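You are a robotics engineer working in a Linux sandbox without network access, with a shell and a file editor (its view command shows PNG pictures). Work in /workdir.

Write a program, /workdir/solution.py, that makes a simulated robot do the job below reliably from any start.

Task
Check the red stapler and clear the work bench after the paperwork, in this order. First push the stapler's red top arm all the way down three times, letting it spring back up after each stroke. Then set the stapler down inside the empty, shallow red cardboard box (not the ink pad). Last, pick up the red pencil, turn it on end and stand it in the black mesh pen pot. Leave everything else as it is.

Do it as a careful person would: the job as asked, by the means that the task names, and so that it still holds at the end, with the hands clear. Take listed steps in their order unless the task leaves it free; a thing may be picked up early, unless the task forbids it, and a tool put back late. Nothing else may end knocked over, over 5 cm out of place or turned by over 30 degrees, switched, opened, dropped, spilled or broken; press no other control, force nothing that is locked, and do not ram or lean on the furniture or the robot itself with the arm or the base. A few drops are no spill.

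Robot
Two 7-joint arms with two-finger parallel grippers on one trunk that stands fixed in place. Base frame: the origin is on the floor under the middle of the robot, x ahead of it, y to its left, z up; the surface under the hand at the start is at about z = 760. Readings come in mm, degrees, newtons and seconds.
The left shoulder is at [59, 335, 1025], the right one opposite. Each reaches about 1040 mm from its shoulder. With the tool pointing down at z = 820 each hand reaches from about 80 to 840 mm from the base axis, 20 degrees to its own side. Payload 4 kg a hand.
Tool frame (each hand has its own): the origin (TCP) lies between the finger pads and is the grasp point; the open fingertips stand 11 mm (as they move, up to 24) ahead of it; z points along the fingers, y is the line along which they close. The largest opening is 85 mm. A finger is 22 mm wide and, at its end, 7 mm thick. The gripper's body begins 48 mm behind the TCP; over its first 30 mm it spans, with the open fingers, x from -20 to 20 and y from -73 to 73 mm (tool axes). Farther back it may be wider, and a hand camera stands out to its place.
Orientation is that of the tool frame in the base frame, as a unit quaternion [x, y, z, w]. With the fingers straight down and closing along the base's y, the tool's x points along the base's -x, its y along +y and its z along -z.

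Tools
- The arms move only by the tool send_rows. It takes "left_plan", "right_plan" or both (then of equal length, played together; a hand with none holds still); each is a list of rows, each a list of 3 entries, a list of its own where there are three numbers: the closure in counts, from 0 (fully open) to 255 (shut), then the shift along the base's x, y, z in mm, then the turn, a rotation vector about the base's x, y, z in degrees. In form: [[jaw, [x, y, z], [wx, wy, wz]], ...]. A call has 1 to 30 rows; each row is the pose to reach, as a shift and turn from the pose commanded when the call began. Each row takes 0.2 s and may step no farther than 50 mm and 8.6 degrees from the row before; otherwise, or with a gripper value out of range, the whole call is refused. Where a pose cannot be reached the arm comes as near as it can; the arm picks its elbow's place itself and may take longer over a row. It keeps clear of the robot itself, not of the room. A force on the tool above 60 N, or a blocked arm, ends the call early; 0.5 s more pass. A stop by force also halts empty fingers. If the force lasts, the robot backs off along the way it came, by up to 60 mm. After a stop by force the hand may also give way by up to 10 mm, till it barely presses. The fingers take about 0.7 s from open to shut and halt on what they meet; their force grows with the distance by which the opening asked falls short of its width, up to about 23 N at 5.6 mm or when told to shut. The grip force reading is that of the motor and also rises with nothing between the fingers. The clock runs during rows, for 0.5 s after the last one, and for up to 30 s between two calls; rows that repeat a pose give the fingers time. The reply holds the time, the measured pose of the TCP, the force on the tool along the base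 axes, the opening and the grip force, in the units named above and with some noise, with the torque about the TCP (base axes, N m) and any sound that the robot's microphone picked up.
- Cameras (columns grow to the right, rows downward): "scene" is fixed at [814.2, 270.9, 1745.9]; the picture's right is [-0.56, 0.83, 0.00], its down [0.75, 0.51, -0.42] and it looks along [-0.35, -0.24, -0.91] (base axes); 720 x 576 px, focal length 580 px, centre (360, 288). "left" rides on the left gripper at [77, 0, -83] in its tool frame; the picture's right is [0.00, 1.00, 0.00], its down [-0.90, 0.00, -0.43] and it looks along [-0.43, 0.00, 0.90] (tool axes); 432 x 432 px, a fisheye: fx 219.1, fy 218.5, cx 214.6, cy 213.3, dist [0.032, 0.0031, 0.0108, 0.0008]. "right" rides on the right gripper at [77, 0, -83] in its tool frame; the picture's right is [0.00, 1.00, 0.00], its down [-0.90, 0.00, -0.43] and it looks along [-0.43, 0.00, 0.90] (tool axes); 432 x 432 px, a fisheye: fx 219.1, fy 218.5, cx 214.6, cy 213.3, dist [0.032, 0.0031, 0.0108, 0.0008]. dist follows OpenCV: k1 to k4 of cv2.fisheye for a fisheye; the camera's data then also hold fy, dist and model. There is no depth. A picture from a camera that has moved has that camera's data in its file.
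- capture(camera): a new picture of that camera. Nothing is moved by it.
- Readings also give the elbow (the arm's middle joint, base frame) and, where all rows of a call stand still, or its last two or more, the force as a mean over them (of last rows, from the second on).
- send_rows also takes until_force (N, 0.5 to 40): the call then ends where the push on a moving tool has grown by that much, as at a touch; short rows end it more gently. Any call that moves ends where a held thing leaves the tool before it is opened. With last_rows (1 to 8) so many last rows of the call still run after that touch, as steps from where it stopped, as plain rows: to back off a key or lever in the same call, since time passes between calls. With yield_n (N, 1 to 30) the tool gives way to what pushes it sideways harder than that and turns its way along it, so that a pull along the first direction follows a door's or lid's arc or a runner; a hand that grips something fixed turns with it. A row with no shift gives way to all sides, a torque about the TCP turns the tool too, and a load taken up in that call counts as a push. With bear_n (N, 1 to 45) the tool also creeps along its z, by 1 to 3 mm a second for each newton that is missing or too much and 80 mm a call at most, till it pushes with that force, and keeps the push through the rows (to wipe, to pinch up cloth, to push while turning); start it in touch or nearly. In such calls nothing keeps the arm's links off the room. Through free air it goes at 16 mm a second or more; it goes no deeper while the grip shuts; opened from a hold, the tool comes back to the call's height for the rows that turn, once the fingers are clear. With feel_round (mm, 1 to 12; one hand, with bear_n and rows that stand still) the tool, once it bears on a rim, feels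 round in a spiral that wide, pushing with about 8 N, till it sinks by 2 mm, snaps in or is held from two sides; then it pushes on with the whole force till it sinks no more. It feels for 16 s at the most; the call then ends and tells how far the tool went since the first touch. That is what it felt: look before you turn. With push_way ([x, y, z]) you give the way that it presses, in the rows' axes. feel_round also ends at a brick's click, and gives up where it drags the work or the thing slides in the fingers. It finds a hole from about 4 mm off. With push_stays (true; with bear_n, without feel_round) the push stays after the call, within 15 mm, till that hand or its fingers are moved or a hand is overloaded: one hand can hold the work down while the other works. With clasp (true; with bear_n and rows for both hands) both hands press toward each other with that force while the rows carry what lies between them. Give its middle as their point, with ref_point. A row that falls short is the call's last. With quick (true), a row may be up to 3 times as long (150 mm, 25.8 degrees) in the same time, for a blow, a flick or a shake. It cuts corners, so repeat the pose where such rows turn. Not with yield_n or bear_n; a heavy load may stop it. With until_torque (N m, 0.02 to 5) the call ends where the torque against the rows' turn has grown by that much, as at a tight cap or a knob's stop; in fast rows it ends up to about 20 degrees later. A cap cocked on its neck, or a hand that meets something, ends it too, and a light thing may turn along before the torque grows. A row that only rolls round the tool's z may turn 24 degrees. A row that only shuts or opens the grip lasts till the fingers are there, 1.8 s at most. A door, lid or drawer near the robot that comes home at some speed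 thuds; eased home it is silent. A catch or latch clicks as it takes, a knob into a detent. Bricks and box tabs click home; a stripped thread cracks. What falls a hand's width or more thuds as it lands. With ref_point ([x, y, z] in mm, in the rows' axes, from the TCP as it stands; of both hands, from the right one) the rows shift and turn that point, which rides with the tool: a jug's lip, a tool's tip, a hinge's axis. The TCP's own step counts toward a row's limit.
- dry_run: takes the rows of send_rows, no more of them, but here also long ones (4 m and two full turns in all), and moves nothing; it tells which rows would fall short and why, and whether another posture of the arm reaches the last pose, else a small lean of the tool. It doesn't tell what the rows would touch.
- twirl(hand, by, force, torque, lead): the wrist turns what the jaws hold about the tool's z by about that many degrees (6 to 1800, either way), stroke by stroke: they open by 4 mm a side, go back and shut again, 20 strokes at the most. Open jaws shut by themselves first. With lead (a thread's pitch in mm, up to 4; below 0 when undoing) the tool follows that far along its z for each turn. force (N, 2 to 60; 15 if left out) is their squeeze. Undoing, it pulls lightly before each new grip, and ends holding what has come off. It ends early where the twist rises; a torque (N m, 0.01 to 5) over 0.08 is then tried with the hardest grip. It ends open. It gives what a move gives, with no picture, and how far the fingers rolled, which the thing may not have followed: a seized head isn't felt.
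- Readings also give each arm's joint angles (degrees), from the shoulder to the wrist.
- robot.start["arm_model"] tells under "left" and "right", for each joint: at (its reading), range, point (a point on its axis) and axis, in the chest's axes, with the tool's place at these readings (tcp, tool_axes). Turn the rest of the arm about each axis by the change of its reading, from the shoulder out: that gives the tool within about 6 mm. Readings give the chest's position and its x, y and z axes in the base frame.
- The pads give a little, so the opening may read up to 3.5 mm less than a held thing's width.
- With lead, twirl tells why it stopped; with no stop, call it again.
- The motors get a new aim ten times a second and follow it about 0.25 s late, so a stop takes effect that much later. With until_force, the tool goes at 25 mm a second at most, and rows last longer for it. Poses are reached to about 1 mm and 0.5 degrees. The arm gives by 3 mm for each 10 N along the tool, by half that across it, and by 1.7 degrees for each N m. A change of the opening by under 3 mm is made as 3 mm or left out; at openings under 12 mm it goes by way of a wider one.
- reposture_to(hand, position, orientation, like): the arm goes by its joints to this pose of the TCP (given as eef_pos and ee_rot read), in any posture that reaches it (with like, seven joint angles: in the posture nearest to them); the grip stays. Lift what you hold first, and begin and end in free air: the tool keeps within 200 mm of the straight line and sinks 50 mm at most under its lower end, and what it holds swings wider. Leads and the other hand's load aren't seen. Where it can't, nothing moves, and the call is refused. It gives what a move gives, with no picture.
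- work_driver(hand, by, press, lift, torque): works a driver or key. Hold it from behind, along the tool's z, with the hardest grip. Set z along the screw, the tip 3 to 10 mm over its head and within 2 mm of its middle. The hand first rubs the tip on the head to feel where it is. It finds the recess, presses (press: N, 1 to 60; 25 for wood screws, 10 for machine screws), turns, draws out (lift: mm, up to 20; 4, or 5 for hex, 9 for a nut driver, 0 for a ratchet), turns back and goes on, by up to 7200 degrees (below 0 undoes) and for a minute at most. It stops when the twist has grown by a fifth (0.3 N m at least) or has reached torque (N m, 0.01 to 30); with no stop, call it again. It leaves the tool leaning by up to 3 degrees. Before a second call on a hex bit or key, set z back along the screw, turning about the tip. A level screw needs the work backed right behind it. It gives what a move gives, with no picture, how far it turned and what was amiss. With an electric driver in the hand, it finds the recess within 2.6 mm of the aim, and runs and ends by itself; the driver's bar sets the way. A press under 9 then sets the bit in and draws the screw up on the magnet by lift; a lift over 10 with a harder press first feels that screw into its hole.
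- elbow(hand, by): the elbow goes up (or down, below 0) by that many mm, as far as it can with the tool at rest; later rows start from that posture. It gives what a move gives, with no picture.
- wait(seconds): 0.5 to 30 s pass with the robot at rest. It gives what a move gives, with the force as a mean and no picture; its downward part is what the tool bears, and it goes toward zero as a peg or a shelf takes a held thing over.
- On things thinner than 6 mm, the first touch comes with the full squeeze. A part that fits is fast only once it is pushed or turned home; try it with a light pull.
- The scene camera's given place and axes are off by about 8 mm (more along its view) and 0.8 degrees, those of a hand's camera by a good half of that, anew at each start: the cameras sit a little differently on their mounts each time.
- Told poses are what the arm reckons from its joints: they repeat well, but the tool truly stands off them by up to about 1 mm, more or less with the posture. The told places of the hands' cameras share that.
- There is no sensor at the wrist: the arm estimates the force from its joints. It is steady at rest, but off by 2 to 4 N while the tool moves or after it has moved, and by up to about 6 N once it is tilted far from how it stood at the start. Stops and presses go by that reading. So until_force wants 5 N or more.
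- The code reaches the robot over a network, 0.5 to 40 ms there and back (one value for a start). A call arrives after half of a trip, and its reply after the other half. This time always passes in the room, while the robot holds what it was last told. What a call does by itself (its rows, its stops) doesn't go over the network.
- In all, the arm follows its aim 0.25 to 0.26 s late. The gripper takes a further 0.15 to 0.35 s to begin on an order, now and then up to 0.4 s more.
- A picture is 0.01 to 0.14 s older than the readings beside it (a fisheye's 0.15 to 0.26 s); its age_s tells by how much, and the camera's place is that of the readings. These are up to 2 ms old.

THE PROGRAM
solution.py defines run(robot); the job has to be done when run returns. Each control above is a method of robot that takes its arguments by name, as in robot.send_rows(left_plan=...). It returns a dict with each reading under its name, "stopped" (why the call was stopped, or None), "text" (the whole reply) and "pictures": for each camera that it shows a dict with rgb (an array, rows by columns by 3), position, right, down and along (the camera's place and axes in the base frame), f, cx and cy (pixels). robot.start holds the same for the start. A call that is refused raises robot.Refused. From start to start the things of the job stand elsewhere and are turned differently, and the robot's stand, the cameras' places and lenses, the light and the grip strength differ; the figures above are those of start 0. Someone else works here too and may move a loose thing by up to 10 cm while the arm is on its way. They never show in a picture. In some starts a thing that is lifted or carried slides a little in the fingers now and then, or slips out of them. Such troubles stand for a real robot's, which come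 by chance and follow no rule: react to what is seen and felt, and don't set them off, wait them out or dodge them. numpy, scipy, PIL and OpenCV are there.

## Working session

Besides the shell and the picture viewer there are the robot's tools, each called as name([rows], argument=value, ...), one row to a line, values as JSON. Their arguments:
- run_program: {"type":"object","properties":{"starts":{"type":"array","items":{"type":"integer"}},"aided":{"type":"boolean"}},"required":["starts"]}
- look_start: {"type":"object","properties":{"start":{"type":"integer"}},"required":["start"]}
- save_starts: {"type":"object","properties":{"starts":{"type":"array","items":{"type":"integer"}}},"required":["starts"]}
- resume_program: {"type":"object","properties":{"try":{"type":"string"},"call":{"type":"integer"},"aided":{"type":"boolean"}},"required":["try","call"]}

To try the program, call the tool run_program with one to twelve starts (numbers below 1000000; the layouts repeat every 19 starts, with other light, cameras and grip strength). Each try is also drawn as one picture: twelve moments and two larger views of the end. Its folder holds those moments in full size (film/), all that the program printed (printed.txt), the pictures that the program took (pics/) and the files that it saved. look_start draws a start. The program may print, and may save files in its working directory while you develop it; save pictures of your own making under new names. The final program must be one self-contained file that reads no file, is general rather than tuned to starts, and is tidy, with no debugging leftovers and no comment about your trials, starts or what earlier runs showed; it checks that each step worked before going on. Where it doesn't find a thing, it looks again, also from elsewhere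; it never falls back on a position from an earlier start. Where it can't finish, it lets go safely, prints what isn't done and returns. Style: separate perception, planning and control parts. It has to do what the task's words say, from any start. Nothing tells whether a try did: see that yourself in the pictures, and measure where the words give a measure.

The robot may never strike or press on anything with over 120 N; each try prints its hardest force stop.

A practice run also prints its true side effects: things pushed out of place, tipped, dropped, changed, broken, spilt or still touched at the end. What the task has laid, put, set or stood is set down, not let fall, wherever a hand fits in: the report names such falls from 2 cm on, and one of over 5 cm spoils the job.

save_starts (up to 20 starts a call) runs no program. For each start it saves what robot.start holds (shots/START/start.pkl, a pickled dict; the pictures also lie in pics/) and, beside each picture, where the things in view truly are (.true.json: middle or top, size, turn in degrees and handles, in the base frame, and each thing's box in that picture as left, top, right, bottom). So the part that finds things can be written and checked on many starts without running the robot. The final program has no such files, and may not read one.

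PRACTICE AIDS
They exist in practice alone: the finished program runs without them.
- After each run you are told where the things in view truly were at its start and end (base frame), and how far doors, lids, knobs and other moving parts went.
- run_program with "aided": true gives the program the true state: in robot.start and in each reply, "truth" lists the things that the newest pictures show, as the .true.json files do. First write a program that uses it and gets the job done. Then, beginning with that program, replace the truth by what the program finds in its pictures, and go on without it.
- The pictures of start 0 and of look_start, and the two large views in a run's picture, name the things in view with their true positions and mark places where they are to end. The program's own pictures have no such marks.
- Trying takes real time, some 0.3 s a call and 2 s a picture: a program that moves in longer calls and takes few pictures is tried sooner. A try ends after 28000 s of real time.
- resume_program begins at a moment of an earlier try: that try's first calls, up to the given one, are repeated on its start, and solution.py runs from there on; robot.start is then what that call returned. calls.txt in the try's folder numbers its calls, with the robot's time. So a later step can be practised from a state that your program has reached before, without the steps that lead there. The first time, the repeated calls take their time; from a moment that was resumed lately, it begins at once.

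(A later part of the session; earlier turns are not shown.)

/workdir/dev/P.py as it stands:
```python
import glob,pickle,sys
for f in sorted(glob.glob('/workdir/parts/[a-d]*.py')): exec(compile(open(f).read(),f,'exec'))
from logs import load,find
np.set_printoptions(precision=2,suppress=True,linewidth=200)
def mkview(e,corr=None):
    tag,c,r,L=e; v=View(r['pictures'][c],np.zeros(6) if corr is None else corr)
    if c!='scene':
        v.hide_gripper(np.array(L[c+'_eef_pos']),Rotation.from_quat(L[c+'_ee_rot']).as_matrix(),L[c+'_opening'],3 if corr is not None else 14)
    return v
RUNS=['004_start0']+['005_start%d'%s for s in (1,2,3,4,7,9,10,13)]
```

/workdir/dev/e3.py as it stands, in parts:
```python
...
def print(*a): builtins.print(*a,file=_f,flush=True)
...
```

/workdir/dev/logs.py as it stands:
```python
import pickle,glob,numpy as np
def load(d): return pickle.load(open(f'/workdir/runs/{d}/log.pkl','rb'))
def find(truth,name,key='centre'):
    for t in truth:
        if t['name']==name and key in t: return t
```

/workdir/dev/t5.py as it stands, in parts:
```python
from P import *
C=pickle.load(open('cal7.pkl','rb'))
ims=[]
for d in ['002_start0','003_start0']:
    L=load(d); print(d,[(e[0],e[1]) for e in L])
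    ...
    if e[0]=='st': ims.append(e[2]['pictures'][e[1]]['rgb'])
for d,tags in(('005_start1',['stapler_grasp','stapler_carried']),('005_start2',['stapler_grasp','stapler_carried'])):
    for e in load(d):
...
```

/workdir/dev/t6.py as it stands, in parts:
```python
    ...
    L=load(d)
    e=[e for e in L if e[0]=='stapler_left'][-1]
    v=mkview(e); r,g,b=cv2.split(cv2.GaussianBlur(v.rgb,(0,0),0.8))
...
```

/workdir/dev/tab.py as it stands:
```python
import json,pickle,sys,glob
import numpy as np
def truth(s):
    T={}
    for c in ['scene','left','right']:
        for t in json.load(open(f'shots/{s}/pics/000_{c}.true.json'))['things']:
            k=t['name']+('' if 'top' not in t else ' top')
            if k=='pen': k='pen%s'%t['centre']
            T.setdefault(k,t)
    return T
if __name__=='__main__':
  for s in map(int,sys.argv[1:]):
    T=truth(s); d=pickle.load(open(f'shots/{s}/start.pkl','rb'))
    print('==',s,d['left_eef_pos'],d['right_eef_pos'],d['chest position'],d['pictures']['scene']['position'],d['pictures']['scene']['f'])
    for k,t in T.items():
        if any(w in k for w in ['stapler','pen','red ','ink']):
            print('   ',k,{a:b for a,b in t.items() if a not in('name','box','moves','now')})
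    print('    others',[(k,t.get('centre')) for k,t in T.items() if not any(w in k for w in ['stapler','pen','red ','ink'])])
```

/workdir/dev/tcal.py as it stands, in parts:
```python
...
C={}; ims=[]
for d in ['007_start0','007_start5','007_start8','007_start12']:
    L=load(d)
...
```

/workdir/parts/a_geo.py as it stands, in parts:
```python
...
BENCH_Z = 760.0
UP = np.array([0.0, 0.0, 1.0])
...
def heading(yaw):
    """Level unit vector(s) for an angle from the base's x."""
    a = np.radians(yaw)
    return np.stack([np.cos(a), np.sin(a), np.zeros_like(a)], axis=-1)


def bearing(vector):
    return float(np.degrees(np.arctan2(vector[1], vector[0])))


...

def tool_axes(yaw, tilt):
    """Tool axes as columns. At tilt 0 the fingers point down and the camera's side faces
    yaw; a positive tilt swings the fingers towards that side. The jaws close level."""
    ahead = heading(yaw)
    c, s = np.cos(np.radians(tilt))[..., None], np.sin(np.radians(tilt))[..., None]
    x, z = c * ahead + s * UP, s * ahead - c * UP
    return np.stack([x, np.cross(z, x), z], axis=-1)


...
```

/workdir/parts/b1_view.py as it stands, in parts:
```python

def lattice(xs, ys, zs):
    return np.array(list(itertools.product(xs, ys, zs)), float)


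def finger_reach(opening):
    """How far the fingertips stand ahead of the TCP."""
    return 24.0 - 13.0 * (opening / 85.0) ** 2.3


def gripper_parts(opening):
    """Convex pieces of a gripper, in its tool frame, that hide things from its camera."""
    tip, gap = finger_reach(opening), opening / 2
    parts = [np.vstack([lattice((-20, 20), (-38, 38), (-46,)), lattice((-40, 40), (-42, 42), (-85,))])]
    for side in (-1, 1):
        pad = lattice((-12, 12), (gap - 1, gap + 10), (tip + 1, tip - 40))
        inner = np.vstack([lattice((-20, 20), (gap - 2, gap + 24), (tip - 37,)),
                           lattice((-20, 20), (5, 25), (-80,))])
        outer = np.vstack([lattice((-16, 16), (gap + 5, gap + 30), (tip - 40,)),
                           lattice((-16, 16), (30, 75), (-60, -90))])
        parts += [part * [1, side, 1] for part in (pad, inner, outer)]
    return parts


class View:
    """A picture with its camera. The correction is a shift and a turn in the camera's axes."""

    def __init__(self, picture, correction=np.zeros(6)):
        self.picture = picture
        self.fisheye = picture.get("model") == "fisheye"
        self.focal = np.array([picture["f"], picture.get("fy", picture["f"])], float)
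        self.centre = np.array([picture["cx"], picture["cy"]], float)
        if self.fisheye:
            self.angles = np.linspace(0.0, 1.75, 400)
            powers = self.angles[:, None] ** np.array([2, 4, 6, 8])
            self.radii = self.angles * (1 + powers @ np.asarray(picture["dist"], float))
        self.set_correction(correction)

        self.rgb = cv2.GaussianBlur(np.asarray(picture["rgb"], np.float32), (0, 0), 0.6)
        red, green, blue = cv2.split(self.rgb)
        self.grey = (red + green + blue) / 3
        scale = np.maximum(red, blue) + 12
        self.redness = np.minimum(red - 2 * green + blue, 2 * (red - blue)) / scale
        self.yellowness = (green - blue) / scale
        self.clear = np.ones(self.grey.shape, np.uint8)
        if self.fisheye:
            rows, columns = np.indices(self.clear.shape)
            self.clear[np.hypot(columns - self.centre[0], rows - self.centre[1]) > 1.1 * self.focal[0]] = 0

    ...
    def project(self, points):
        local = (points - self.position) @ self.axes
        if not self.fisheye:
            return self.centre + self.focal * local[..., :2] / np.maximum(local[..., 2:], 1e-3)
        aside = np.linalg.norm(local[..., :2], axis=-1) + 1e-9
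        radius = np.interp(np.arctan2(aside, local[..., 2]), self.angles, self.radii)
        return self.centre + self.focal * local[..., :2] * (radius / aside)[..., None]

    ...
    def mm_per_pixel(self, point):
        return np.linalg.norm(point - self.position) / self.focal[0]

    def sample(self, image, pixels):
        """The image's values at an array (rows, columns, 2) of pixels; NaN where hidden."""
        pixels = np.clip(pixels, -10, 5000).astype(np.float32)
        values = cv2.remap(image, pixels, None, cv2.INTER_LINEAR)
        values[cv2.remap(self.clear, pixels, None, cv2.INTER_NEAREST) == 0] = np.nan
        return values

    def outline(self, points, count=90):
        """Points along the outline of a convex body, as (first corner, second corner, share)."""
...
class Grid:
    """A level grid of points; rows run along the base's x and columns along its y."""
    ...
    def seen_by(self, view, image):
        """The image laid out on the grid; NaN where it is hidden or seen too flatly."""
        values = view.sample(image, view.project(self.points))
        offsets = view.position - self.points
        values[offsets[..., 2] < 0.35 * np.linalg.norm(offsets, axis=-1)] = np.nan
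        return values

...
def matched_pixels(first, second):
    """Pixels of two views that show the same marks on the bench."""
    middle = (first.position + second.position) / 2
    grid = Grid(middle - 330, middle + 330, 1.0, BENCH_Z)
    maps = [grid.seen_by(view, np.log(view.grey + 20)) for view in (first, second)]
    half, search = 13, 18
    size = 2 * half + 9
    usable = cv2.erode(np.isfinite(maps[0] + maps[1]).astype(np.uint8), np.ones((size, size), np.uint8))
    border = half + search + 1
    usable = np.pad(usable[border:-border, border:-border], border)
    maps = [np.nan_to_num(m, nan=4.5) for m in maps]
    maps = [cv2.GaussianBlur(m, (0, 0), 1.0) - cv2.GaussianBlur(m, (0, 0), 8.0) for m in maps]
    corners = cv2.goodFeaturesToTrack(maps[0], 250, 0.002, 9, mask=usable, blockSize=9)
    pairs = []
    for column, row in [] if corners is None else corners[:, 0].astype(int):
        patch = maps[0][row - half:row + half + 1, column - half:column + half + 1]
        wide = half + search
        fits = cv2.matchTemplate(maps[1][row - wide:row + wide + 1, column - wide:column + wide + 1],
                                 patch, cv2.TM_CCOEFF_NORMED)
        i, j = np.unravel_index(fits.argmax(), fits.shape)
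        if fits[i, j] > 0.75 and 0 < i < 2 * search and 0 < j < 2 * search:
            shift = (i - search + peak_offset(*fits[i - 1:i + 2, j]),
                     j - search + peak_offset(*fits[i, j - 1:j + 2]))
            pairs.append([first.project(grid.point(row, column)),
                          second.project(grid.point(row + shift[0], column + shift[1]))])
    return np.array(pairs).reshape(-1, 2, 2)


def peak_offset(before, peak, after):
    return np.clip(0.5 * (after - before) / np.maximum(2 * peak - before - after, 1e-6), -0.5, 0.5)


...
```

View /workdir/dev/m.png

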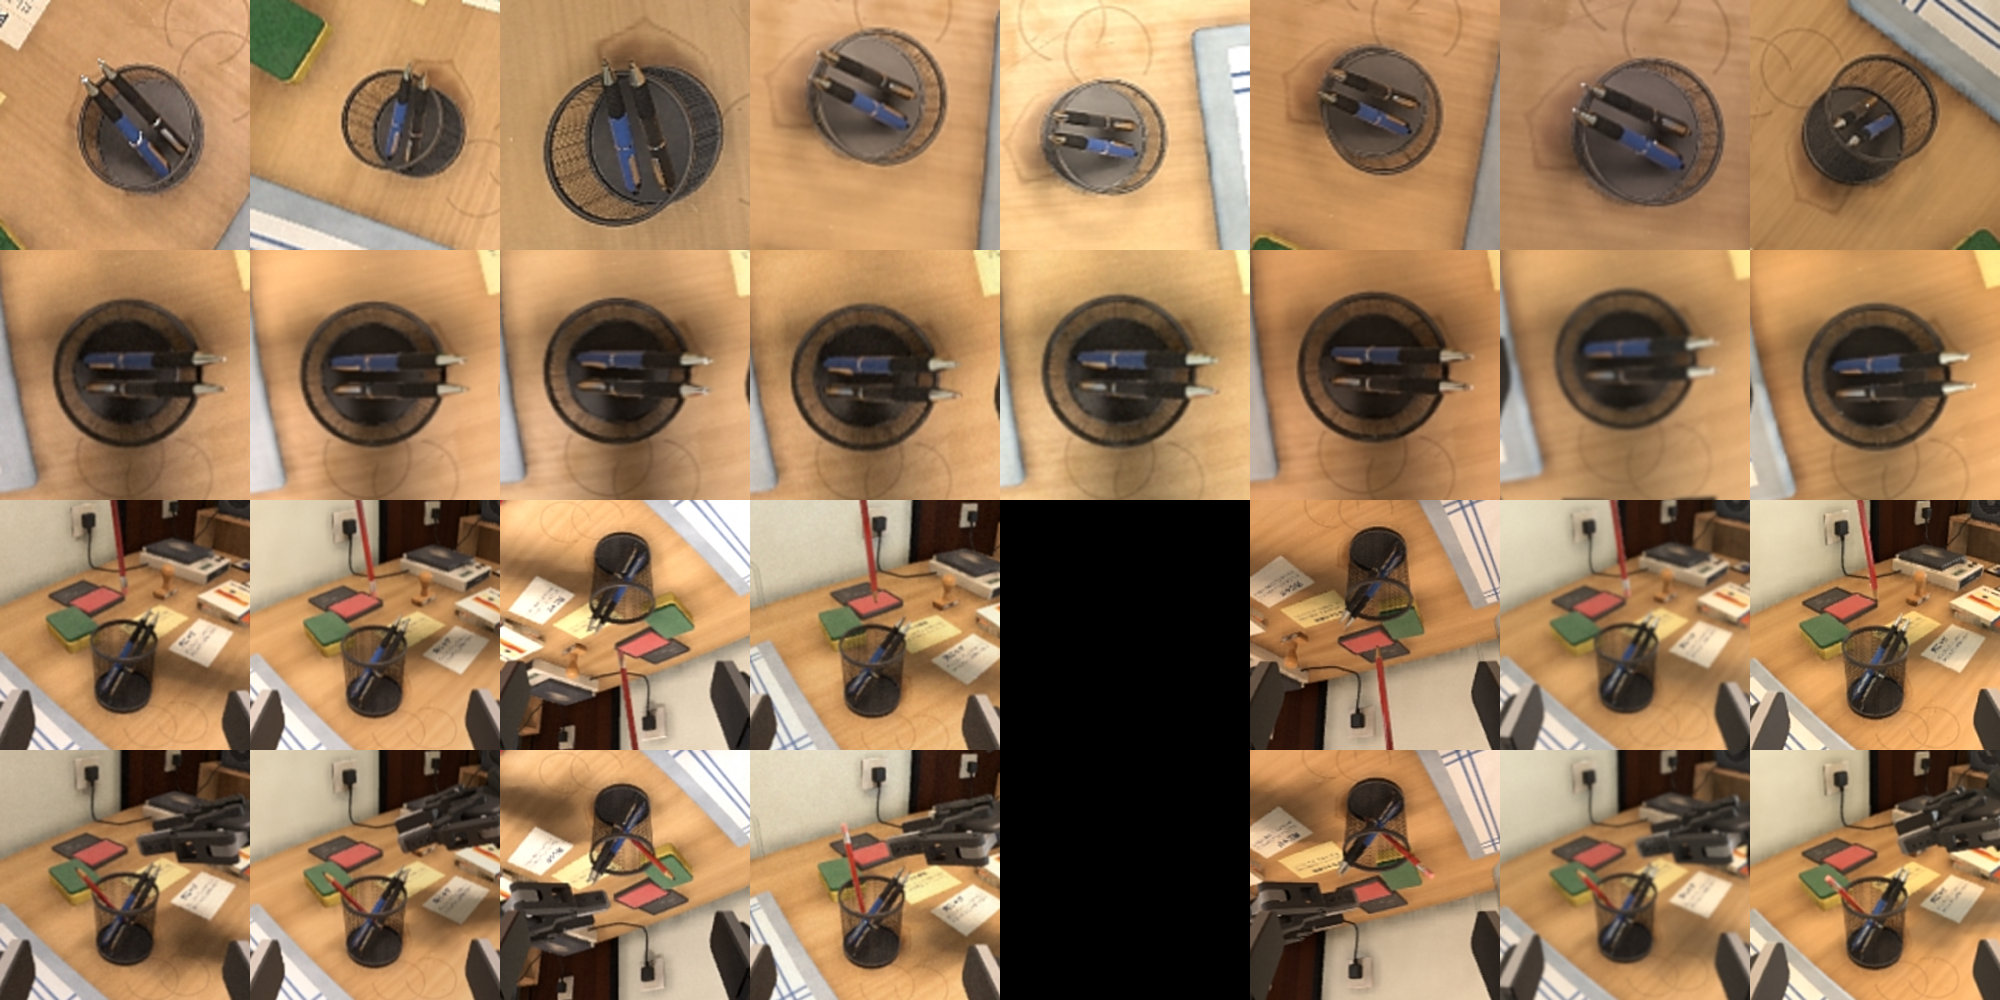

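```bash
cd /workdir/dev && cat > col.py <<'EOF'
from P import *
import os; os.chdir('/workdir')
from tab import truth
def feats(rgb):
    r,g,b=cv2.split(rgb); s=np.maximum(r,b)+12
    return np.minimum(r-4*g+3*b,1.5*(r-b))/s
def balance(rgb):
    r,g,b=cv2.split(rgb); hue=(g-b)/(np.abs(r-b)+8); m=(hue>.25)&(hue<.68)&(r-b>.2*r)&(r>70)&(r<250)
    q=np.array([1,np.median((g/r.clip(1))[m]),np.median((b/r.clip(1))[m])]); return rgb*(np.array([1,.77,.55])/q).astype('f4'),q,m.mean()
S={}
def add(k,x):
    x=x[np.isfinite(x)]
    if len(x)>5: S.setdefault(k,[]).append(np.percentile(x,[10,50,90]))
def doit(v,T,nm):
    bal,q,share=balance(v.rgb); add('q g',np.full(9,q[1])); add('q b',np.full(9,q[2])); add('share',np.full(9,share))
    for tag,f in(('raw',feats(v.rgb)),('bal',feats(bal))):
        for k,z,hl,hw in(('stapler',812,30,5),('red card box',770,35,30)):
            t=T.get(k)
            if not t: continue
            g=lattice(np.linspace(-hl,hl,9),np.linspace(-hw,hw,7),[0]); P=np.array([*t['centre'][:2],z])+g[:,:1]*heading(t['yaw'])+g[:,1:2]*heading(t['yaw']+90)
            add(f'{nm} {tag} {k}',v.sample(f,v.project(P)[None]))
        add(f'{nm} {tag} wood',v.sample(f,v.project(lattice(np.arange(580,700,10),np.arange(-150,100,10),[760]))[None]))
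for d in RUNS+['007_start5','007_start8','007_start12']:
    for e in load(d):
        if e[0] in('c1','c3','c0','c4','parked'):
            T={t['name']:t for t in e[2]['truth'] if 'centre' in t}; doit(mkview(e),T,'hand' if e[1]!='scene' else 'scene')
for k in sorted(S):
    a=np.array(S[k]); print(k.ljust(26),len(a),'median: min/10/med/90/max',np.percentile(a[:,1],[0,10,50,90,100]),'p10',np.median(a[:,0]).round(2),'p90',np.median(a[:,2]).round(2))
EOF
python col.py
```

```text
hand bal red card box      33 median: min/10/med/90/max [0.7  0.72 0.76 0.79 0.83] p10 0.72 p90 0.82
hand bal stapler           31 median: min/10/med/90/max [0.29 0.39 0.47 0.5  0.54] p10 0.4 p90 0.49
hand bal wood              57 median: min/10/med/90/max [-0.45 -0.42 -0.37 -0.3  -0.06] p10 -0.43 p90 -0.23
hand raw red card box      33 median: min/10/med/90/max [0.6  0.65 0.71 0.75 0.78] p10 0.65 p90 0.76
hand raw stapler           31 median: min/10/med/90/max [0.19 0.32 0.39 0.45 0.46] p10 0.34 p90 0.42
hand raw wood              57 median: min/10/med/90/max [-0.58 -0.52 -0.45 -0.39 -0.2 ] p10 -0.5 p90 -0.28
q b                        69 median: min/10/med/90/max [0.44 0.48 0.51 0.55 0.6 ] p10 0.51 p90 0.51
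q g                        69 median: min/10/med/90/max [0.71 0.74 0.76 0.8  0.87] p10 0.76 p90 0.76
scene bal red card box     9 median: min/10/med/90/max [0.69 0.69 0.72 0.74 0.78] p10 0.67 p90 0.77
scene bal stapler          12 median: min/10/med/90/max [-0.39 -0.09  0.44  0.49  0.5 ] p10 0.31 p90 0.47
scene bal wood             12 median: min/10/med/90/max [-0.43 -0.4  -0.37 -0.29 -0.28] p10 -0.42 p90 -0.16
scene raw red card box     9 median: min/10/med/90/max [0.64 0.65 0.68 0.71 0.72] p10 0.64 p90 0.72
scene raw stapler          12 median: min/10/med/90/max [-0.45 -0.23  0.39  0.42  0.43] p10 0.25 p90 0.42
scene raw wood             12 median: min/10/med/90/max [-0.51 -0.47 -0.45 -0.38 -0.34] p10 -0.49 p90 -0.24
share                      69 median: min/10/med/90/max [0.21 0.43 0.55 0.65 0.74] p10 0.55 p90 0.55
```

```bash
cd /workdir && python - <<'EOF'
import re
s=open('parts/b1_view.py').read()
lat='''def lattice(xs, ys, zs):
    return np.array(list(itertools.product(xs, ys, zs)), float)


'''
s=s.replace(lat,'')
a=s.index('        self.rgb = cv2.GaussianBlur'); b=s.index('        self.clear = np.ones')
s=s[:a]+'''        red, green, blue = balanced(picture["rgb"])
        scale = np.maximum(red, blue) + 0.06
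        self.brightness = np.log(red + 0.08)
        self.crimson = np.minimum(red - 4 * green + 3 * blue, 1.5 * (red - blue)) / scale
        self.blackness = ramp(np.minimum(1 - (red - blue) / (1 - WOOD[2]), 1.6 * (1 - red)), 0.3, 0.8)
        self.woodiness = (np.hypot(green / scale - WOOD[1], blue / scale - WOOD[2]) < 0.17).astype(np.float32)
'''+s[b:]
s=s.replace('np.ones(self.grey.shape','np.ones(red.shape').replace('np.log(view.grey + 20)','view.brightness').replace('nan=4.5','nan=0.0')
s=s.replace('class View:','''def balanced(rgb):
    """The colour planes, scaled so that the bench's wood has the colour WOOD."""
    planes = cv2.split(cv2.GaussianBlur(np.asarray(rgb, np.float32), (0, 0), 0.6))
    red, green, blue = planes
    hue = (green - blue) / (np.abs(red - blue) + 8)
    wood = (hue > 0.25) & (hue < 0.68) & (red - blue > 0.2 * red) & (red > 70)
    if wood.mean() < 0.02:
        return [plane / 200 for plane in planes]
    level = np.median(red[wood])
    return [plane * np.float32(share / level / np.median(plane[wood] / red[wood]))
            for plane, share in zip(planes, WOOD)]


class View:''')
s=s.replace('\n\ndef finger_reach','\n\nWOOD = (1.0, 0.77, 0.55)\n\n\ndef finger_reach',1)
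a=s.index('def gripper_parts'); b=s.index('def balanced')
s=s[:a]+'''def gripper_parts(opening):
    """Convex pieces of a gripper, in its tool frame, that hide things from its camera."""
    tip, gap = finger_reach(opening), opening / 2
    parts = [np.vstack([lattice((-20, 20), (-36, 36), (-50,)), lattice((-38, 38), (-40, 40), (-85,))])]
    for side in (-1, 1):
        pad = lattice((-11, 11), (gap, gap + 9), (tip - 2, tip - 40))
        inner = np.vstack([lattice((-19, 19), (gap + 2, gap + 22), (tip - 40,)),
                           lattice((-19, 19), (7, 22), (-80,))])
        outer = np.vstack([lattice((-14, 14), (gap + 8, gap + 28), (tip - 42,)),
                           lattice((-14, 14), (30, 72), (-62, -90))])
        parts += [part * [1, side, 1] for part in (pad, inner, outer)]
    return parts


'''+s[b:]
s=s.replace('1.1 * self.focal[0]','1.16 * self.focal[0]')
open('parts/b1_view.py','w').write(s)
g=open('parts/a_geo.py').read()
g=g.replace('def tool_axes',lat+'''def ramp(values, low, high):
    return np.clip((values - low) / (high - low), 0.0, 1.0)


def tool_axes''')
open('parts/a_geo.py','w').write(g)
EOF
cat > parts/b2_things.py <<'EOF'


@dataclass(frozen=True)
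class Sighting:
    """Where a thing is: its origin, its axes as columns, and how well the picture agrees."""
    position: np.ndarray
    axes: np.ndarray
    score: float = 0.0

    @classmethod
    def level(cls, position, yaw):
        return cls(np.array(position, float), np.stack([heading(yaw), heading(yaw + 90), UP], axis=1))

    @property
    def yaw(self):
        return bearing(self.axes[:, 0])

    @property
    def lean(self):
        return float(np.degrees(np.arccos(np.clip(self.axes[2, 2], -1, 1))))

    def place(self, points):
        return points @ self.axes.T + self.position

    def local(self, points):
        return (points - self.position) @ self.axes

    def moved(self, step):
        """Shifted along and turned about its own axes."""
        turn = Rotation.from_rotvec(step[3:], degrees=True).as_matrix()
        return replace(self, position=self.place(step[:3]), axes=self.axes @ turn)

    def distance(self, other):
        return float(np.linalg.norm((self.position - other.position)[:2]))


def oblong(length, width):
    return lambda along, across: (np.abs(along) < length / 2) & (np.abs(across) < width / 2)


def disc(radius):
    return lambda along, across: np.hypot(along, across) < radius


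def likely_places(view, region, step, yaws, layers, count=3):
    """Best places for a template made of layers (height, map of a grid, inner and outer shape):
    the map is high in the inner shape and low between the two."""
    grids = [Grid(*region, step, BENCH_Z + layer[0]) for layer in layers]
    maps = [layer[1](view, grid).astype(np.float32) for layer, grid in zip(layers, grids)]
    offsets = step * (np.indices((2 * int(115 / step) + 1,) * 2) - int(115 / step))
    best = np.full(maps[0].shape, -np.inf)
    best_yaw = np.zeros(maps[0].shape)
    for yaw in yaws:
        along, across = (np.tensordot(heading(a)[:2], offsets, 1) for a in (yaw, yaw + 90))
        score = 0.0
        for values, (_, _, inner, outer) in zip(maps, layers):
            inside, around = inner(along, across), outer(along, across) & ~inner(along, across)
            kernel = (inside / inside.sum() - around / around.sum()).astype(np.float32)
            score = score + cv2.filter2D(values, -1, kernel, borderType=cv2.BORDER_CONSTANT) / len(layers)
        best_yaw[score > best] = yaw
        best = np.maximum(best, score)
    places = []
    for _ in range(count):
        row, column = np.unravel_index(best.argmax(), best.shape)
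        if best[row, column] < 0.15:
            break
        point = grids[0].point(row, column)
        places.append(Sighting.level([*point[:2], BENCH_Z], best_yaw[row, column]))
        best[np.linalg.norm(grids[0].points - point, axis=2) < 35] = -np.inf
    return places


def edge_response(view, image, contrast, pixels, normals, reach):
    """Strength of an edge at each half pixel along the normals, and those offsets."""
    offsets = np.arange(-reach - 2.5, reach + 2.6, 0.5)
    profiles = view.sample(image, pixels[:, None] + normals[:, None] * offsets[:, None])
    means = np.lib.stride_tricks.sliding_window_view(profiles, 5, axis=1).mean(axis=2)
    return contrast(means[:, :-6], means[:, 6:]), offsets[5:-5]


def fit_outline(view, image, contrast, body, guess, spread, reach):
    """Moves a convex body till its outline lies on the image's edges. The spread tells how free
    it is along and about its own axes; the reach (mm) how far off the guess may be."""
    spread = np.array(spread, float)
    free = np.flatnonzero(spread)
    step = np.zeros(6)
    widest = max(3.0, reach / view.mm_per_pixel(guess.place(body.mean(axis=0))))
    for pixel_reach in np.ceil(np.geomspace(widest, 2.0, 7)):
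        first, second, share = view.outline(guess.moved(step).place(body))
        rim = body[first] * (1 - share) + body[second] * share
        sides = body[second] - body[first]

        def rim_pixels(at, points=rim):
            return view.project(guess.moved(at).place(points))

        pixels = rim_pixels(step)
        tangents = rim_pixels(step, rim + 0.01 * sides) - pixels
        normals = tangents[:, ::-1] * [1, -1] / (np.linalg.norm(tangents, axis=1, keepdims=True) + 1e-9)
        normals *= np.sign(((pixels - pixels.mean(axis=0)) * normals).sum())
        response, offsets = edge_response(view, image, contrast, pixels, normals, pixel_reach)
        seen = np.isfinite(response[:, np.abs(offsets) <= 1]).all(axis=1)
        response = np.nan_to_num(response)
        peak = (response * (1 - 0.3 * np.abs(offsets) / pixel_reach))[:, 1:-1].argmax(axis=1) + 1
        before, strength, after = (response[np.arange(len(peak)), peak + k] for k in (-1, 0, 1))
        misses = offsets[peak] + 0.5 * peak_offset(before, strength, after)
        trust = ramp(strength, 0.3, 1.0) * seen
        slopes = np.stack([((rim_pixels(step + 0.1 * np.eye(6)[k]) - pixels) * normals).sum(axis=1) / 0.1
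                           for k in free], axis=1)
        change = np.zeros(len(free))
        for tolerance in (pixel_reach, pixel_reach / 2, pixel_reach / 3):
            weights = trust / (1 + ((misses - slopes @ change) / tolerance) ** 2)
            change = np.linalg.solve((slopes.T * weights) @ slopes + np.diag(spread[free] ** -2.0),
                                     slopes.T @ (weights * misses) - step[free] / spread[free] ** 2)
        step[free] += change
    agreement = trust * np.exp(-0.5 * (misses - slopes @ change) ** 2)
    return replace(guess.moved(step), score=float(agreement.sum() / max(seen.sum(), 0.4 * len(seen))))


def best_of(sightings):
    return max(sightings, key=lambda sighting: sighting.score, default=None)


class Stapler:
    """Origin under its middle, x towards its nose. It is seen by its red top arm."""

    LENGTH, WIDTH, HEIGHT = 150.0, 38.0, 60.0
    SURE = 0.55
    # Cross-sections of the arm: place along it, half width, lower and upper edge.
    SECTIONS = np.array([
        (-72, 12, 20, 36), (-68, 15, 17, 41), (-50, 16.5, 19, 46), (-20, 17, 25, 51),
        (15, 17.5, 32, 56), (45, 17.5, 38, 59), (62, 16, 41, 59), (70, 13, 43, 57), (74, 7, 45, 53)])
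    PROFILE = np.array([(1.0, 0.0), (0.98, 0.55), (0.75, 0.87), (0.3, 1.0)])    # share of width, height
    ARM = np.array([(along, side * half * wide, low + (high - low) * tall)
                    for (along, half, low, high), (wide, tall), side
                    in itertools.product(SECTIONS, PROFILE, (-1, 1))])
    BODY = np.vstack([ARM, lattice((-75, 75), (-19, 19), (0, 12))])

    @staticmethod
    def colour(crimson):
        return ramp(crimson, 0.0, 0.25) - ramp(crimson, 0.55, 0.68)

    @classmethod
    def contrast(cls, inside, outside):
        return np.abs(inside - outside) / 0.18 * ramp(inside, -0.1, 0.1) * (1 - ramp(inside, 0.58, 0.68))

    @classmethod
    def fit(cls, view, guess, spread=(30, 30, 0, 0, 0, 20), reach=14.0):
        return fit_outline(view, view.crimson, cls.contrast, cls.ARM, guess, spread, reach)

    @classmethod
    def find(cls, view, region):
        def colours(view, grid):
            return np.nan_to_num(grid.seen_by(view, cls.colour(view.crimson)), nan=0.3)

        places = likely_places(view, region, 3.0, np.arange(0, 180, 7.5),
                               [(42, colours, oblong(140, 32), oblong(180, 75))])
        return best_of(cls.fit(view, Sighting.level(place.position, place.yaw + turn))
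                       for place in places for turn in (0, 180))


class Box:
    """Origin under its middle, x along its length."""

    LENGTH, WIDTH, HEIGHT, WALL, FLOOR = 170.0, 112.0, 26.0, 3.0, 4.0
    SURE = 0.55
    BODY = lattice((-LENGTH / 2, LENGTH / 2), (-WIDTH / 2, WIDTH / 2), (0, HEIGHT))

    @staticmethod
    def contrast(inside, outside):
        return (inside - outside) / 0.5 * ramp(inside, 0.2, 0.45)

    @classmethod
    def fit(cls, view, guess, reach=16.0):
        return fit_outline(view, view.crimson, cls.contrast, cls.BODY, guess, (30, 30, 0, 0, 0, 20), reach)

    @classmethod
    def find(cls, view, region):
        def colours(view, grid):
            return np.nan_to_num(grid.seen_by(view, ramp(view.crimson, 0.1, 0.6)), nan=0.3)

        places = likely_places(view, region, 4.0, np.arange(0, 180, 7.5),
                               [(16, colours, oblong(cls.LENGTH, cls.WIDTH), oblong(200, 150))])
        return best_of(cls.fit(view, place) for place in places)


class Pot:
    """Origin under its middle."""

    RADIUS, HEIGHT, FLOOR = 40.0, 98.0, 4.0
    SURE = 0.5
    BODY = np.vstack([40.0 * heading(np.arange(0, 360, 7.5)) + height * UP for height in (0, HEIGHT)])

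    @staticmethod
    def contrast(inside, outside):
        return (outside - inside) / 0.35

    @classmethod
    def fit(cls, view, guess, reach=8.0):
        return fit_outline(view, view.brightness, cls.contrast, cls.BODY, guess, (20, 20, 0, 0, 0, 0), reach)

    @classmethod
    def find(cls, view, region):
        def blacks(view, grid):
            return np.nan_to_num(grid.seen_by(view, view.blackness), nan=0.3)

        layers = [(cls.FLOOR, blacks, disc(cls.RADIUS), disc(60)), (cls.HEIGHT, blacks, disc(cls.RADIUS), disc(50))]
        return best_of(cls.fit(view, place) for place in likely_places(view, region, 2.5, [0], layers, count=5))


class Pencil:
    """Origin in the middle of its coloured part, x along it; the bare point adds to one end."""

    LENGTH, POINT, RADIUS = 155.0, 17.0, 4.0
    SURE = 0.6

    @classmethod
    def fit(cls, view, guess, reach=8.0, slide=30.0):
        """Looks for it in the guess's x-y plane, so far across and along from the guess."""
        half = int(cls.LENGTH / 2)
        for reach, grain in ((reach, 1.0), (2.0, 0.25)):
            along = np.arange(-half - slide, half + slide + 1)
            across = np.arange(-2 * reach - 8, 2 * reach + 8.01, grain)
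            strip = view.sample(view.crimson, view.project(guess.place(
                np.stack(np.meshgrid(along, across, [0.0], indexing="ij"), axis=-1)[:, :, 0])))
            side = int(7 / grain)
            core = cv2.blur(strip, (int(2 / grain) + 1, 1))[:, side:-side]
            ridge = core - np.fmax(strip[:, :-2 * side], strip[:, 2 * side:])
            ends = np.array(list(itertools.product(np.arange(-reach, reach + 0.01, grain), repeat=2)))
            lines = ends.mean(axis=1)[:, None] + np.diff(ends) * along / cls.LENGTH
            columns = np.clip(np.round((lines - across[side]) / grain).astype(int), 0, ridge.shape[1] - 1)
            heights = ridge[np.arange(len(along)), columns]
            evidence = np.nan_to_num(np.clip(heights, 0, 0.3) - 0.15 + 0.2 * np.clip(heights, 0, 1))
            sums = np.cumsum(np.pad(evidence, ((0, 0), (1, 0))), axis=1)
            sums = sums[:, 2 * half + 1:] - sums[:, :-2 * half - 1]
            sums -= 0.002 * np.abs(np.arange(sums.shape[1]) - slide)
            line, first = np.unravel_index(sums.argmax(), sums.shape)
            turn = np.degrees(np.arctan(np.diff(ends[line])[0] / cls.LENGTH))
            guess = guess.moved(np.array([along[first + half], lines[line, first + half], 0, 0, 0, turn]))
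        span = np.arange(first, first + 2 * half + 1)
        seen = np.isfinite(heights[line, span])
        marks = ramp(heights[line, span], 0.1, 0.3) * (0.7 + 0.3 * ramp(core[span, columns[line, span]], 0.0, 0.2))
        return replace(guess, score=float(marks[seen].sum() / max(seen.sum(), 0.4 * len(span))))

    @classmethod
    def find(cls, view, region):
        def ridges(view, grid):
            crimson = np.nan_to_num(grid.seen_by(view, view.crimson), nan=1.0)
            thin = cv2.morphologyEx(crimson, cv2.MORPH_TOPHAT, cv2.getStructuringElement(cv2.MORPH_ELLIPSE, (9, 9)))
            return ramp(thin, 0.1, 0.5)

        places = likely_places(view, region, 2.0, np.arange(0, 180, 4),
                               [(cls.RADIUS, ridges, oblong(cls.LENGTH, 7), oblong(cls.LENGTH, 30))], count=4)
        return best_of(cls.fit(view, replace(place, position=place.position + cls.RADIUS * UP)) for place in places)
EOF
cd dev && cat > fitshape.py <<'EOF'
from P import *
C=pickle.load(open('cal7.pkl','rb'))
def sight(t): return Sighting.level([*t['centre'][:2],t['centre'][2]-16],t['yaw']+180)
data=[]
for d in ['007_start0','007_start5','007_start8','007_start12','003_start0','004_start0']:
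    for e in load(d):
        t=find(e[2]['truth'],'stapler')
        if e[1]=='scene' or not t or 'early' in e[0] or 'late' in e[0] or e[0] in('pressed','pot_top','stapler_left','stapler_carried') or e[0].startswith(('hand','pencil')) or t.get('tilt'): continue
        if d[:3]=='004' and e[0][0]=='c': continue
        v=mkview(e,C[d if d[:3]=='007' else '007_start0',e[1]]); s=sight(t)
        if np.linalg.norm(v.position-s.position)>330: continue
        px=v.project(s.place(Stapler.ARM)); vis=np.isfinite(v.sample(v.crimson,px[None])).mean()
        if vis>.4: data.append((d,e[0],v,s))
print(len(data))
S=Stapler.SECTIONS.astype(float).copy(); PR=Stapler.PROFILE.copy(); S0=S.copy(); PR0=PR.copy()
def arm(p):
    S=p[:36].reshape(9,4); PR=PR0.copy(); PR[1:3]=p[36:40].reshape(2,2); PR[3,0]=p[40]; PR[0,0]=p[41]
    return np.array([(a,sd*h*w,l+(hi-l)*t) for (a,h,l,hi),(w,t),sd in itertools.product(S,PR,(-1,1))])
p=np.r_[S.ravel(),PR[1:3].ravel(),.3,1.]; p0=p.copy(); N=np.zeros((len(data),3))
sp=np.r_[np.tile([1.5,3,5,5],9),.03,.1,.1,.05,.1,.05]; sp[0]=sp[32]=4
for it,R in enumerate([8,6,5,4,3,3,2,2,2]):
    obs=[]
    for (d,tag,v,s),n in zip(data,N):
        B=arm(p); W=s.place(B)+n; f,g,sh=v.outline(W,120); px=v.project(W[f]*(1-sh)+W[g]*sh); tg=v.project(W[f]*(1-sh-.01)+W[g]*(sh+.01))-px
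        nm=tg[:,::-1]*[1,-1]/np.linalg.norm(tg,axis=1,keepdims=True); nm*=np.sign(((px-px.mean(0))*nm).sum())
        r,o=edge_response(v,v.crimson,Stapler.contrast,px,nm,R*1.5); ok=np.isfinite(r[:,np.abs(o)<=2]).all(1); r=np.nan_to_num(r); k=r[:,1:-1].argmax(1)+1; I=np.arange(len(k)); ok&=r[I,k]>1
        off=o[k]+.5*peak_offset(r[I,k-1],r[I,k],r[I,k+1])
        obs.append((f[ok],g[ok],sh[ok],(px+nm*off[:,None])[ok],nm[ok]))
    def res(x):
        B=arm(x[:42]); n=x[42:].reshape(-1,3); out=[]
        for (d,tag,v,s),nn,(f,g,sh,q,nm) in zip(data,n,obs):
            W=s.place(B)+nn; out.append(((v.project(W[f]*(1-sh)+W[g]*sh)-q)*nm).sum(1))
        S=x[:36].reshape(9,4)
        top=np.interp(45,S[:,0],S[:,3])-58.7
        return np.r_[np.concatenate(out),(x[:42]-p0)/sp*1.5,n.ravel()/0.5*2,top*3]
    x=optimize.least_squares(res,np.r_[p,N.ravel()],loss='soft_l1',f_scale=.7,max_nfev=4).x; p=x[:42]; N=x[42:].reshape(-1,3)
    r=res(x); print(it,np.median(np.abs(r)).round(2),np.abs(N).mean(0))
print(p[:36].reshape(9,4).round(1).tolist(),p[36:].round(2))
ims=[]
for (d,tag,v,s),n in list(zip(data,N))[-14:]:
    W=s.place(arm(p))+n; f,g,sh=v.outline(W,120); px=v.project(W[f]*(1-sh)+W[g]*sh); im=v.picture['rgb'].copy(); im[v.clear==0]=im[v.clear==0]//2+[0,0,70]
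    im=cv2.resize(im,None,fx=2,fy=2)
    for q in px: cv2.circle(im,tuple((q*2+.5).round().astype(int).tolist()),1,(0,255,0),-1)
    c=px.mean(0)*2; ims.append(cv2.getRectSubPix(im,(400,440),(float(c[0]),float(min(c[1],560)))))
while len(ims)%5: ims.append(ims[0]*0)
cv2.imwrite('m.png',np.vstack([np.hstack(ims[i:i+5]) for i in range(0,len(ims),5)])[...,::-1])
EOF
time python fitshape.py
```

```text
Traceback (most recent call last):
  File "/workdir/dev/fitshape.py", line 10, in <module>
    v=mkview(e,C[d if d[:3]=='007' else '007_start0',e[1]]); s=sight(t)
               ~^^^^^^^^^^^^^^^^^^^^^^^^^^^^^^^^^^^^^^^^^^
KeyError: ('007_start5', 'left')

real	0m0.767s
user	0m0.757s
sys	0m0.140s
```

View /workdir/dev/m.png

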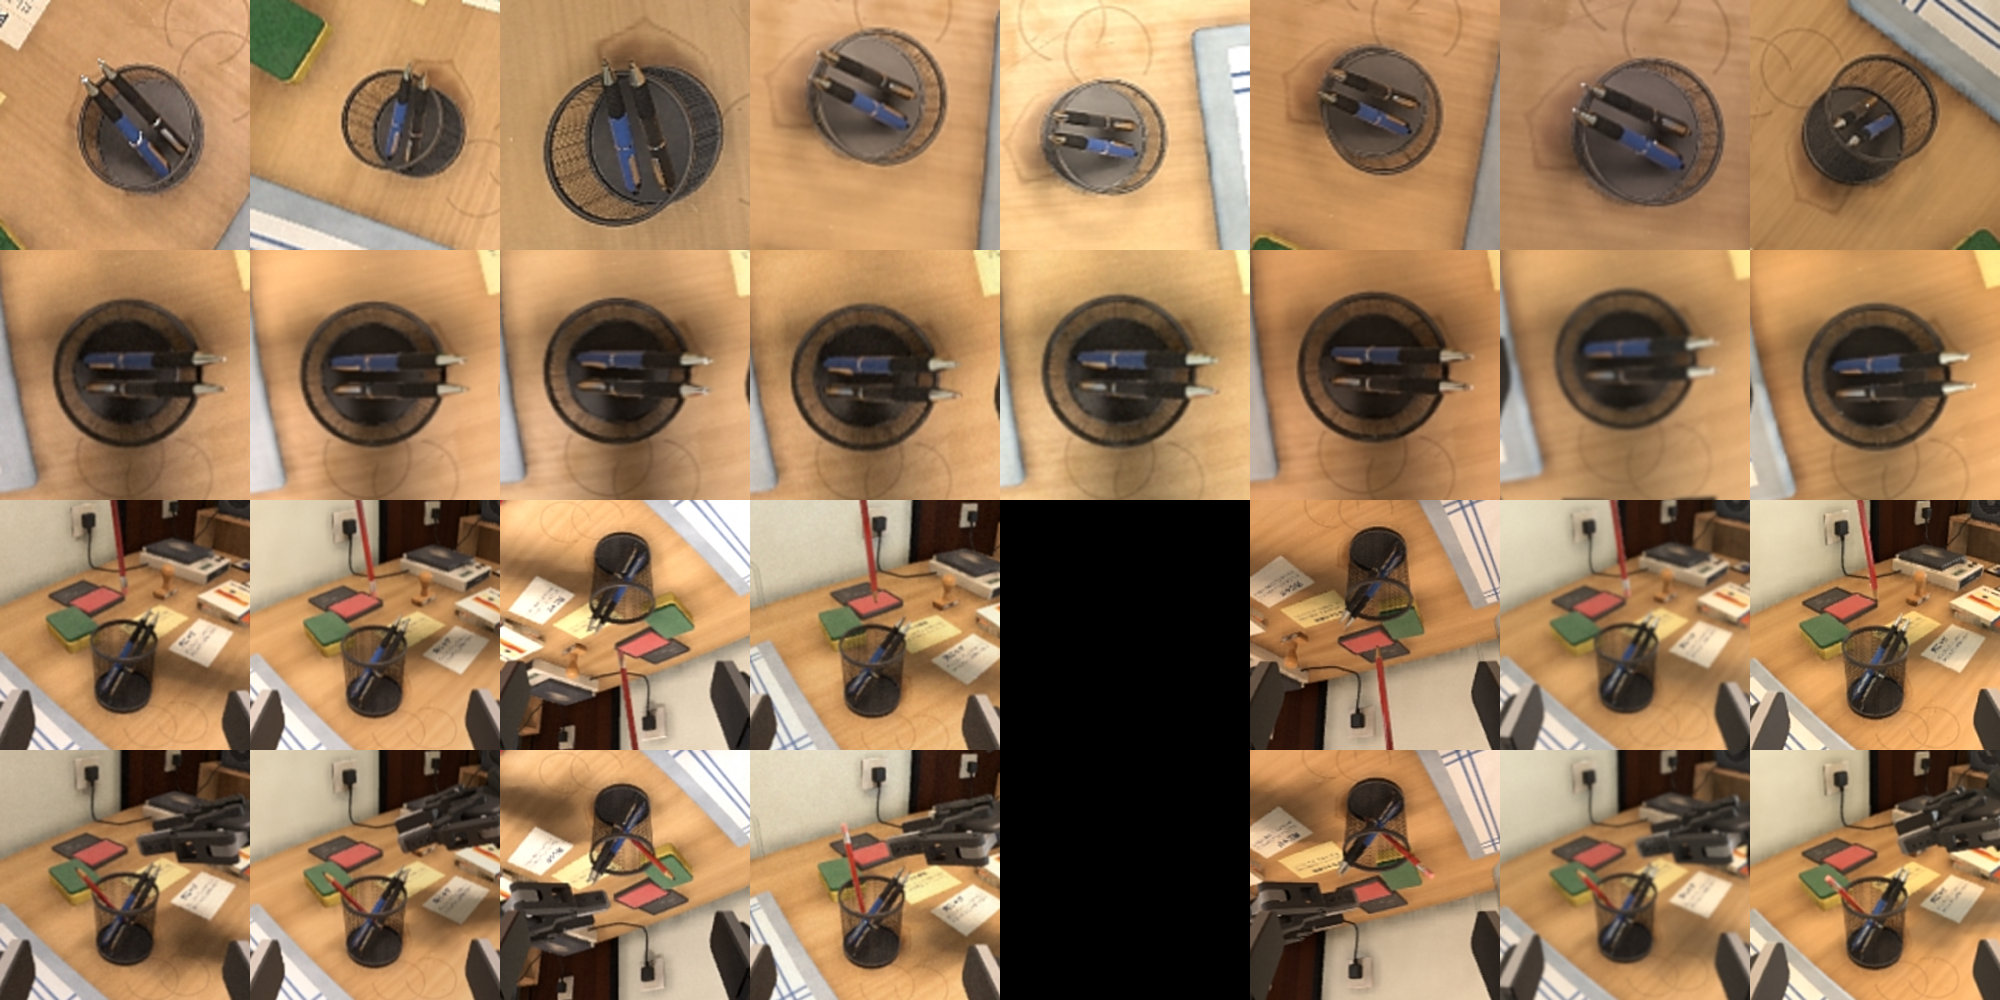

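```bash
cd /workdir/dev && sed -i "s/        if d\[:3\]=='004' and e\[0\]\[0\]=='c': continue/        if d[:3]=='004' and e[0][0]=='c' or (d,e[1])==('007_start5','left'): continue/" fitshape.py && time python fitshape.py
```

```text
31
0 3.42 [0. 0. 0.]
1 3.31 [0. 0. 0.]
2 3.26 [0. 0. 0.]
3 3.06 [0. 0. 0.]
4 2.8 [0. 0. 0.]
5 2.8 [0. 0. 0.]
6 2.56 [0. 0. 0.]
7 2.56 [0. 0. 0.]
8 2.56 [0. 0. 0.]
[[-72.0, 12.0, 20.0, 36.0], [-68.0, 15.0, 17.0, 41.0], [-50.0, 16.5, 19.0, 46.0], [-20.0, 17.0, 25.0, 51.0], [15.0, 17.5, 32.0, 56.0], [45.0, 17.5, 38.0, 59.0], [62.0, 16.0, 41.0, 59.0], [70.0, 13.0, 43.0, 57.0], [74.0, 7.0, 45.0, 53.0]] [0.98 0.55 0.75 0.87 0.3  1.  ]
real	0m3.496s
user	0m4.607s
sys	0m0.327s
```

```bash
cd /workdir/dev && python - <<'EOF'
s=open('fitshape.py').read()
s=s.replace("x=optimize.least_squares(res,np.r_[p,N.ravel()],loss='soft_l1',f_scale=.7,max_nfev=4).x;","""x=np.r_[p,N.ravel()]; r0=res(x); J=np.stack([(res(x+1e-3*e)-r0)/1e-3 for e in np.eye(len(x))],1); dx=np.zeros(len(x)); no=sum(len(o[0]) for o in obs)
    for _ in range(4):
        w=1/(1+((r0+J@dx)/(R/2))**2); w[no:]=1; dx=-np.linalg.solve((J.T*w)@J,J.T@(w*r0))
    x=x+dx;""").replace("[8,6,5,4,3,3,2,2,2]","[10,8,8,6,5,4,3,3,2,2,2,2]")
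open('fitshape.py','w').write(s)
EOF
time python fitshape.py
```

```text
31
0 0.52 [0.28 0.42 0.32]
1 0.38 [0.3  0.37 0.25]
2 0.36 [0.3  0.4  0.25]
3 0.37 [0.29 0.41 0.24]
4 0.36 [0.29 0.42 0.25]
5 0.34 [0.28 0.39 0.24]
6 0.35 [0.27 0.38 0.21]
7 0.34 [0.27 0.38 0.21]
8 0.33 [0.23 0.35 0.18]
9 0.33 [0.23 0.35 0.18]
10 0.33 [0.23 0.35 0.17]
11 0.33 [0.24 0.37 0.19]
[[-72.1, 10.8, 24.7, 41.6], [-68.3, 16.7, 27.9, 43.7], [-50.3, 17.7, 31.1, 47.8], [-20.7, 18.1, 37.2, 54.6], [15.6, 18.6, 38.2, 59.8], [44.1, 17.5, 45.4, 59.1], [60.3, 16.0, 46.3, 58.3], [64.9, 12.0, 45.3, 57.6], [67.0, 5.0, 44.4, 56.2]] [0.99 0.54 0.92 0.75 0.5  0.91]
real	0m4.051s
user	0m5.322s
sys	0m0.258s
```

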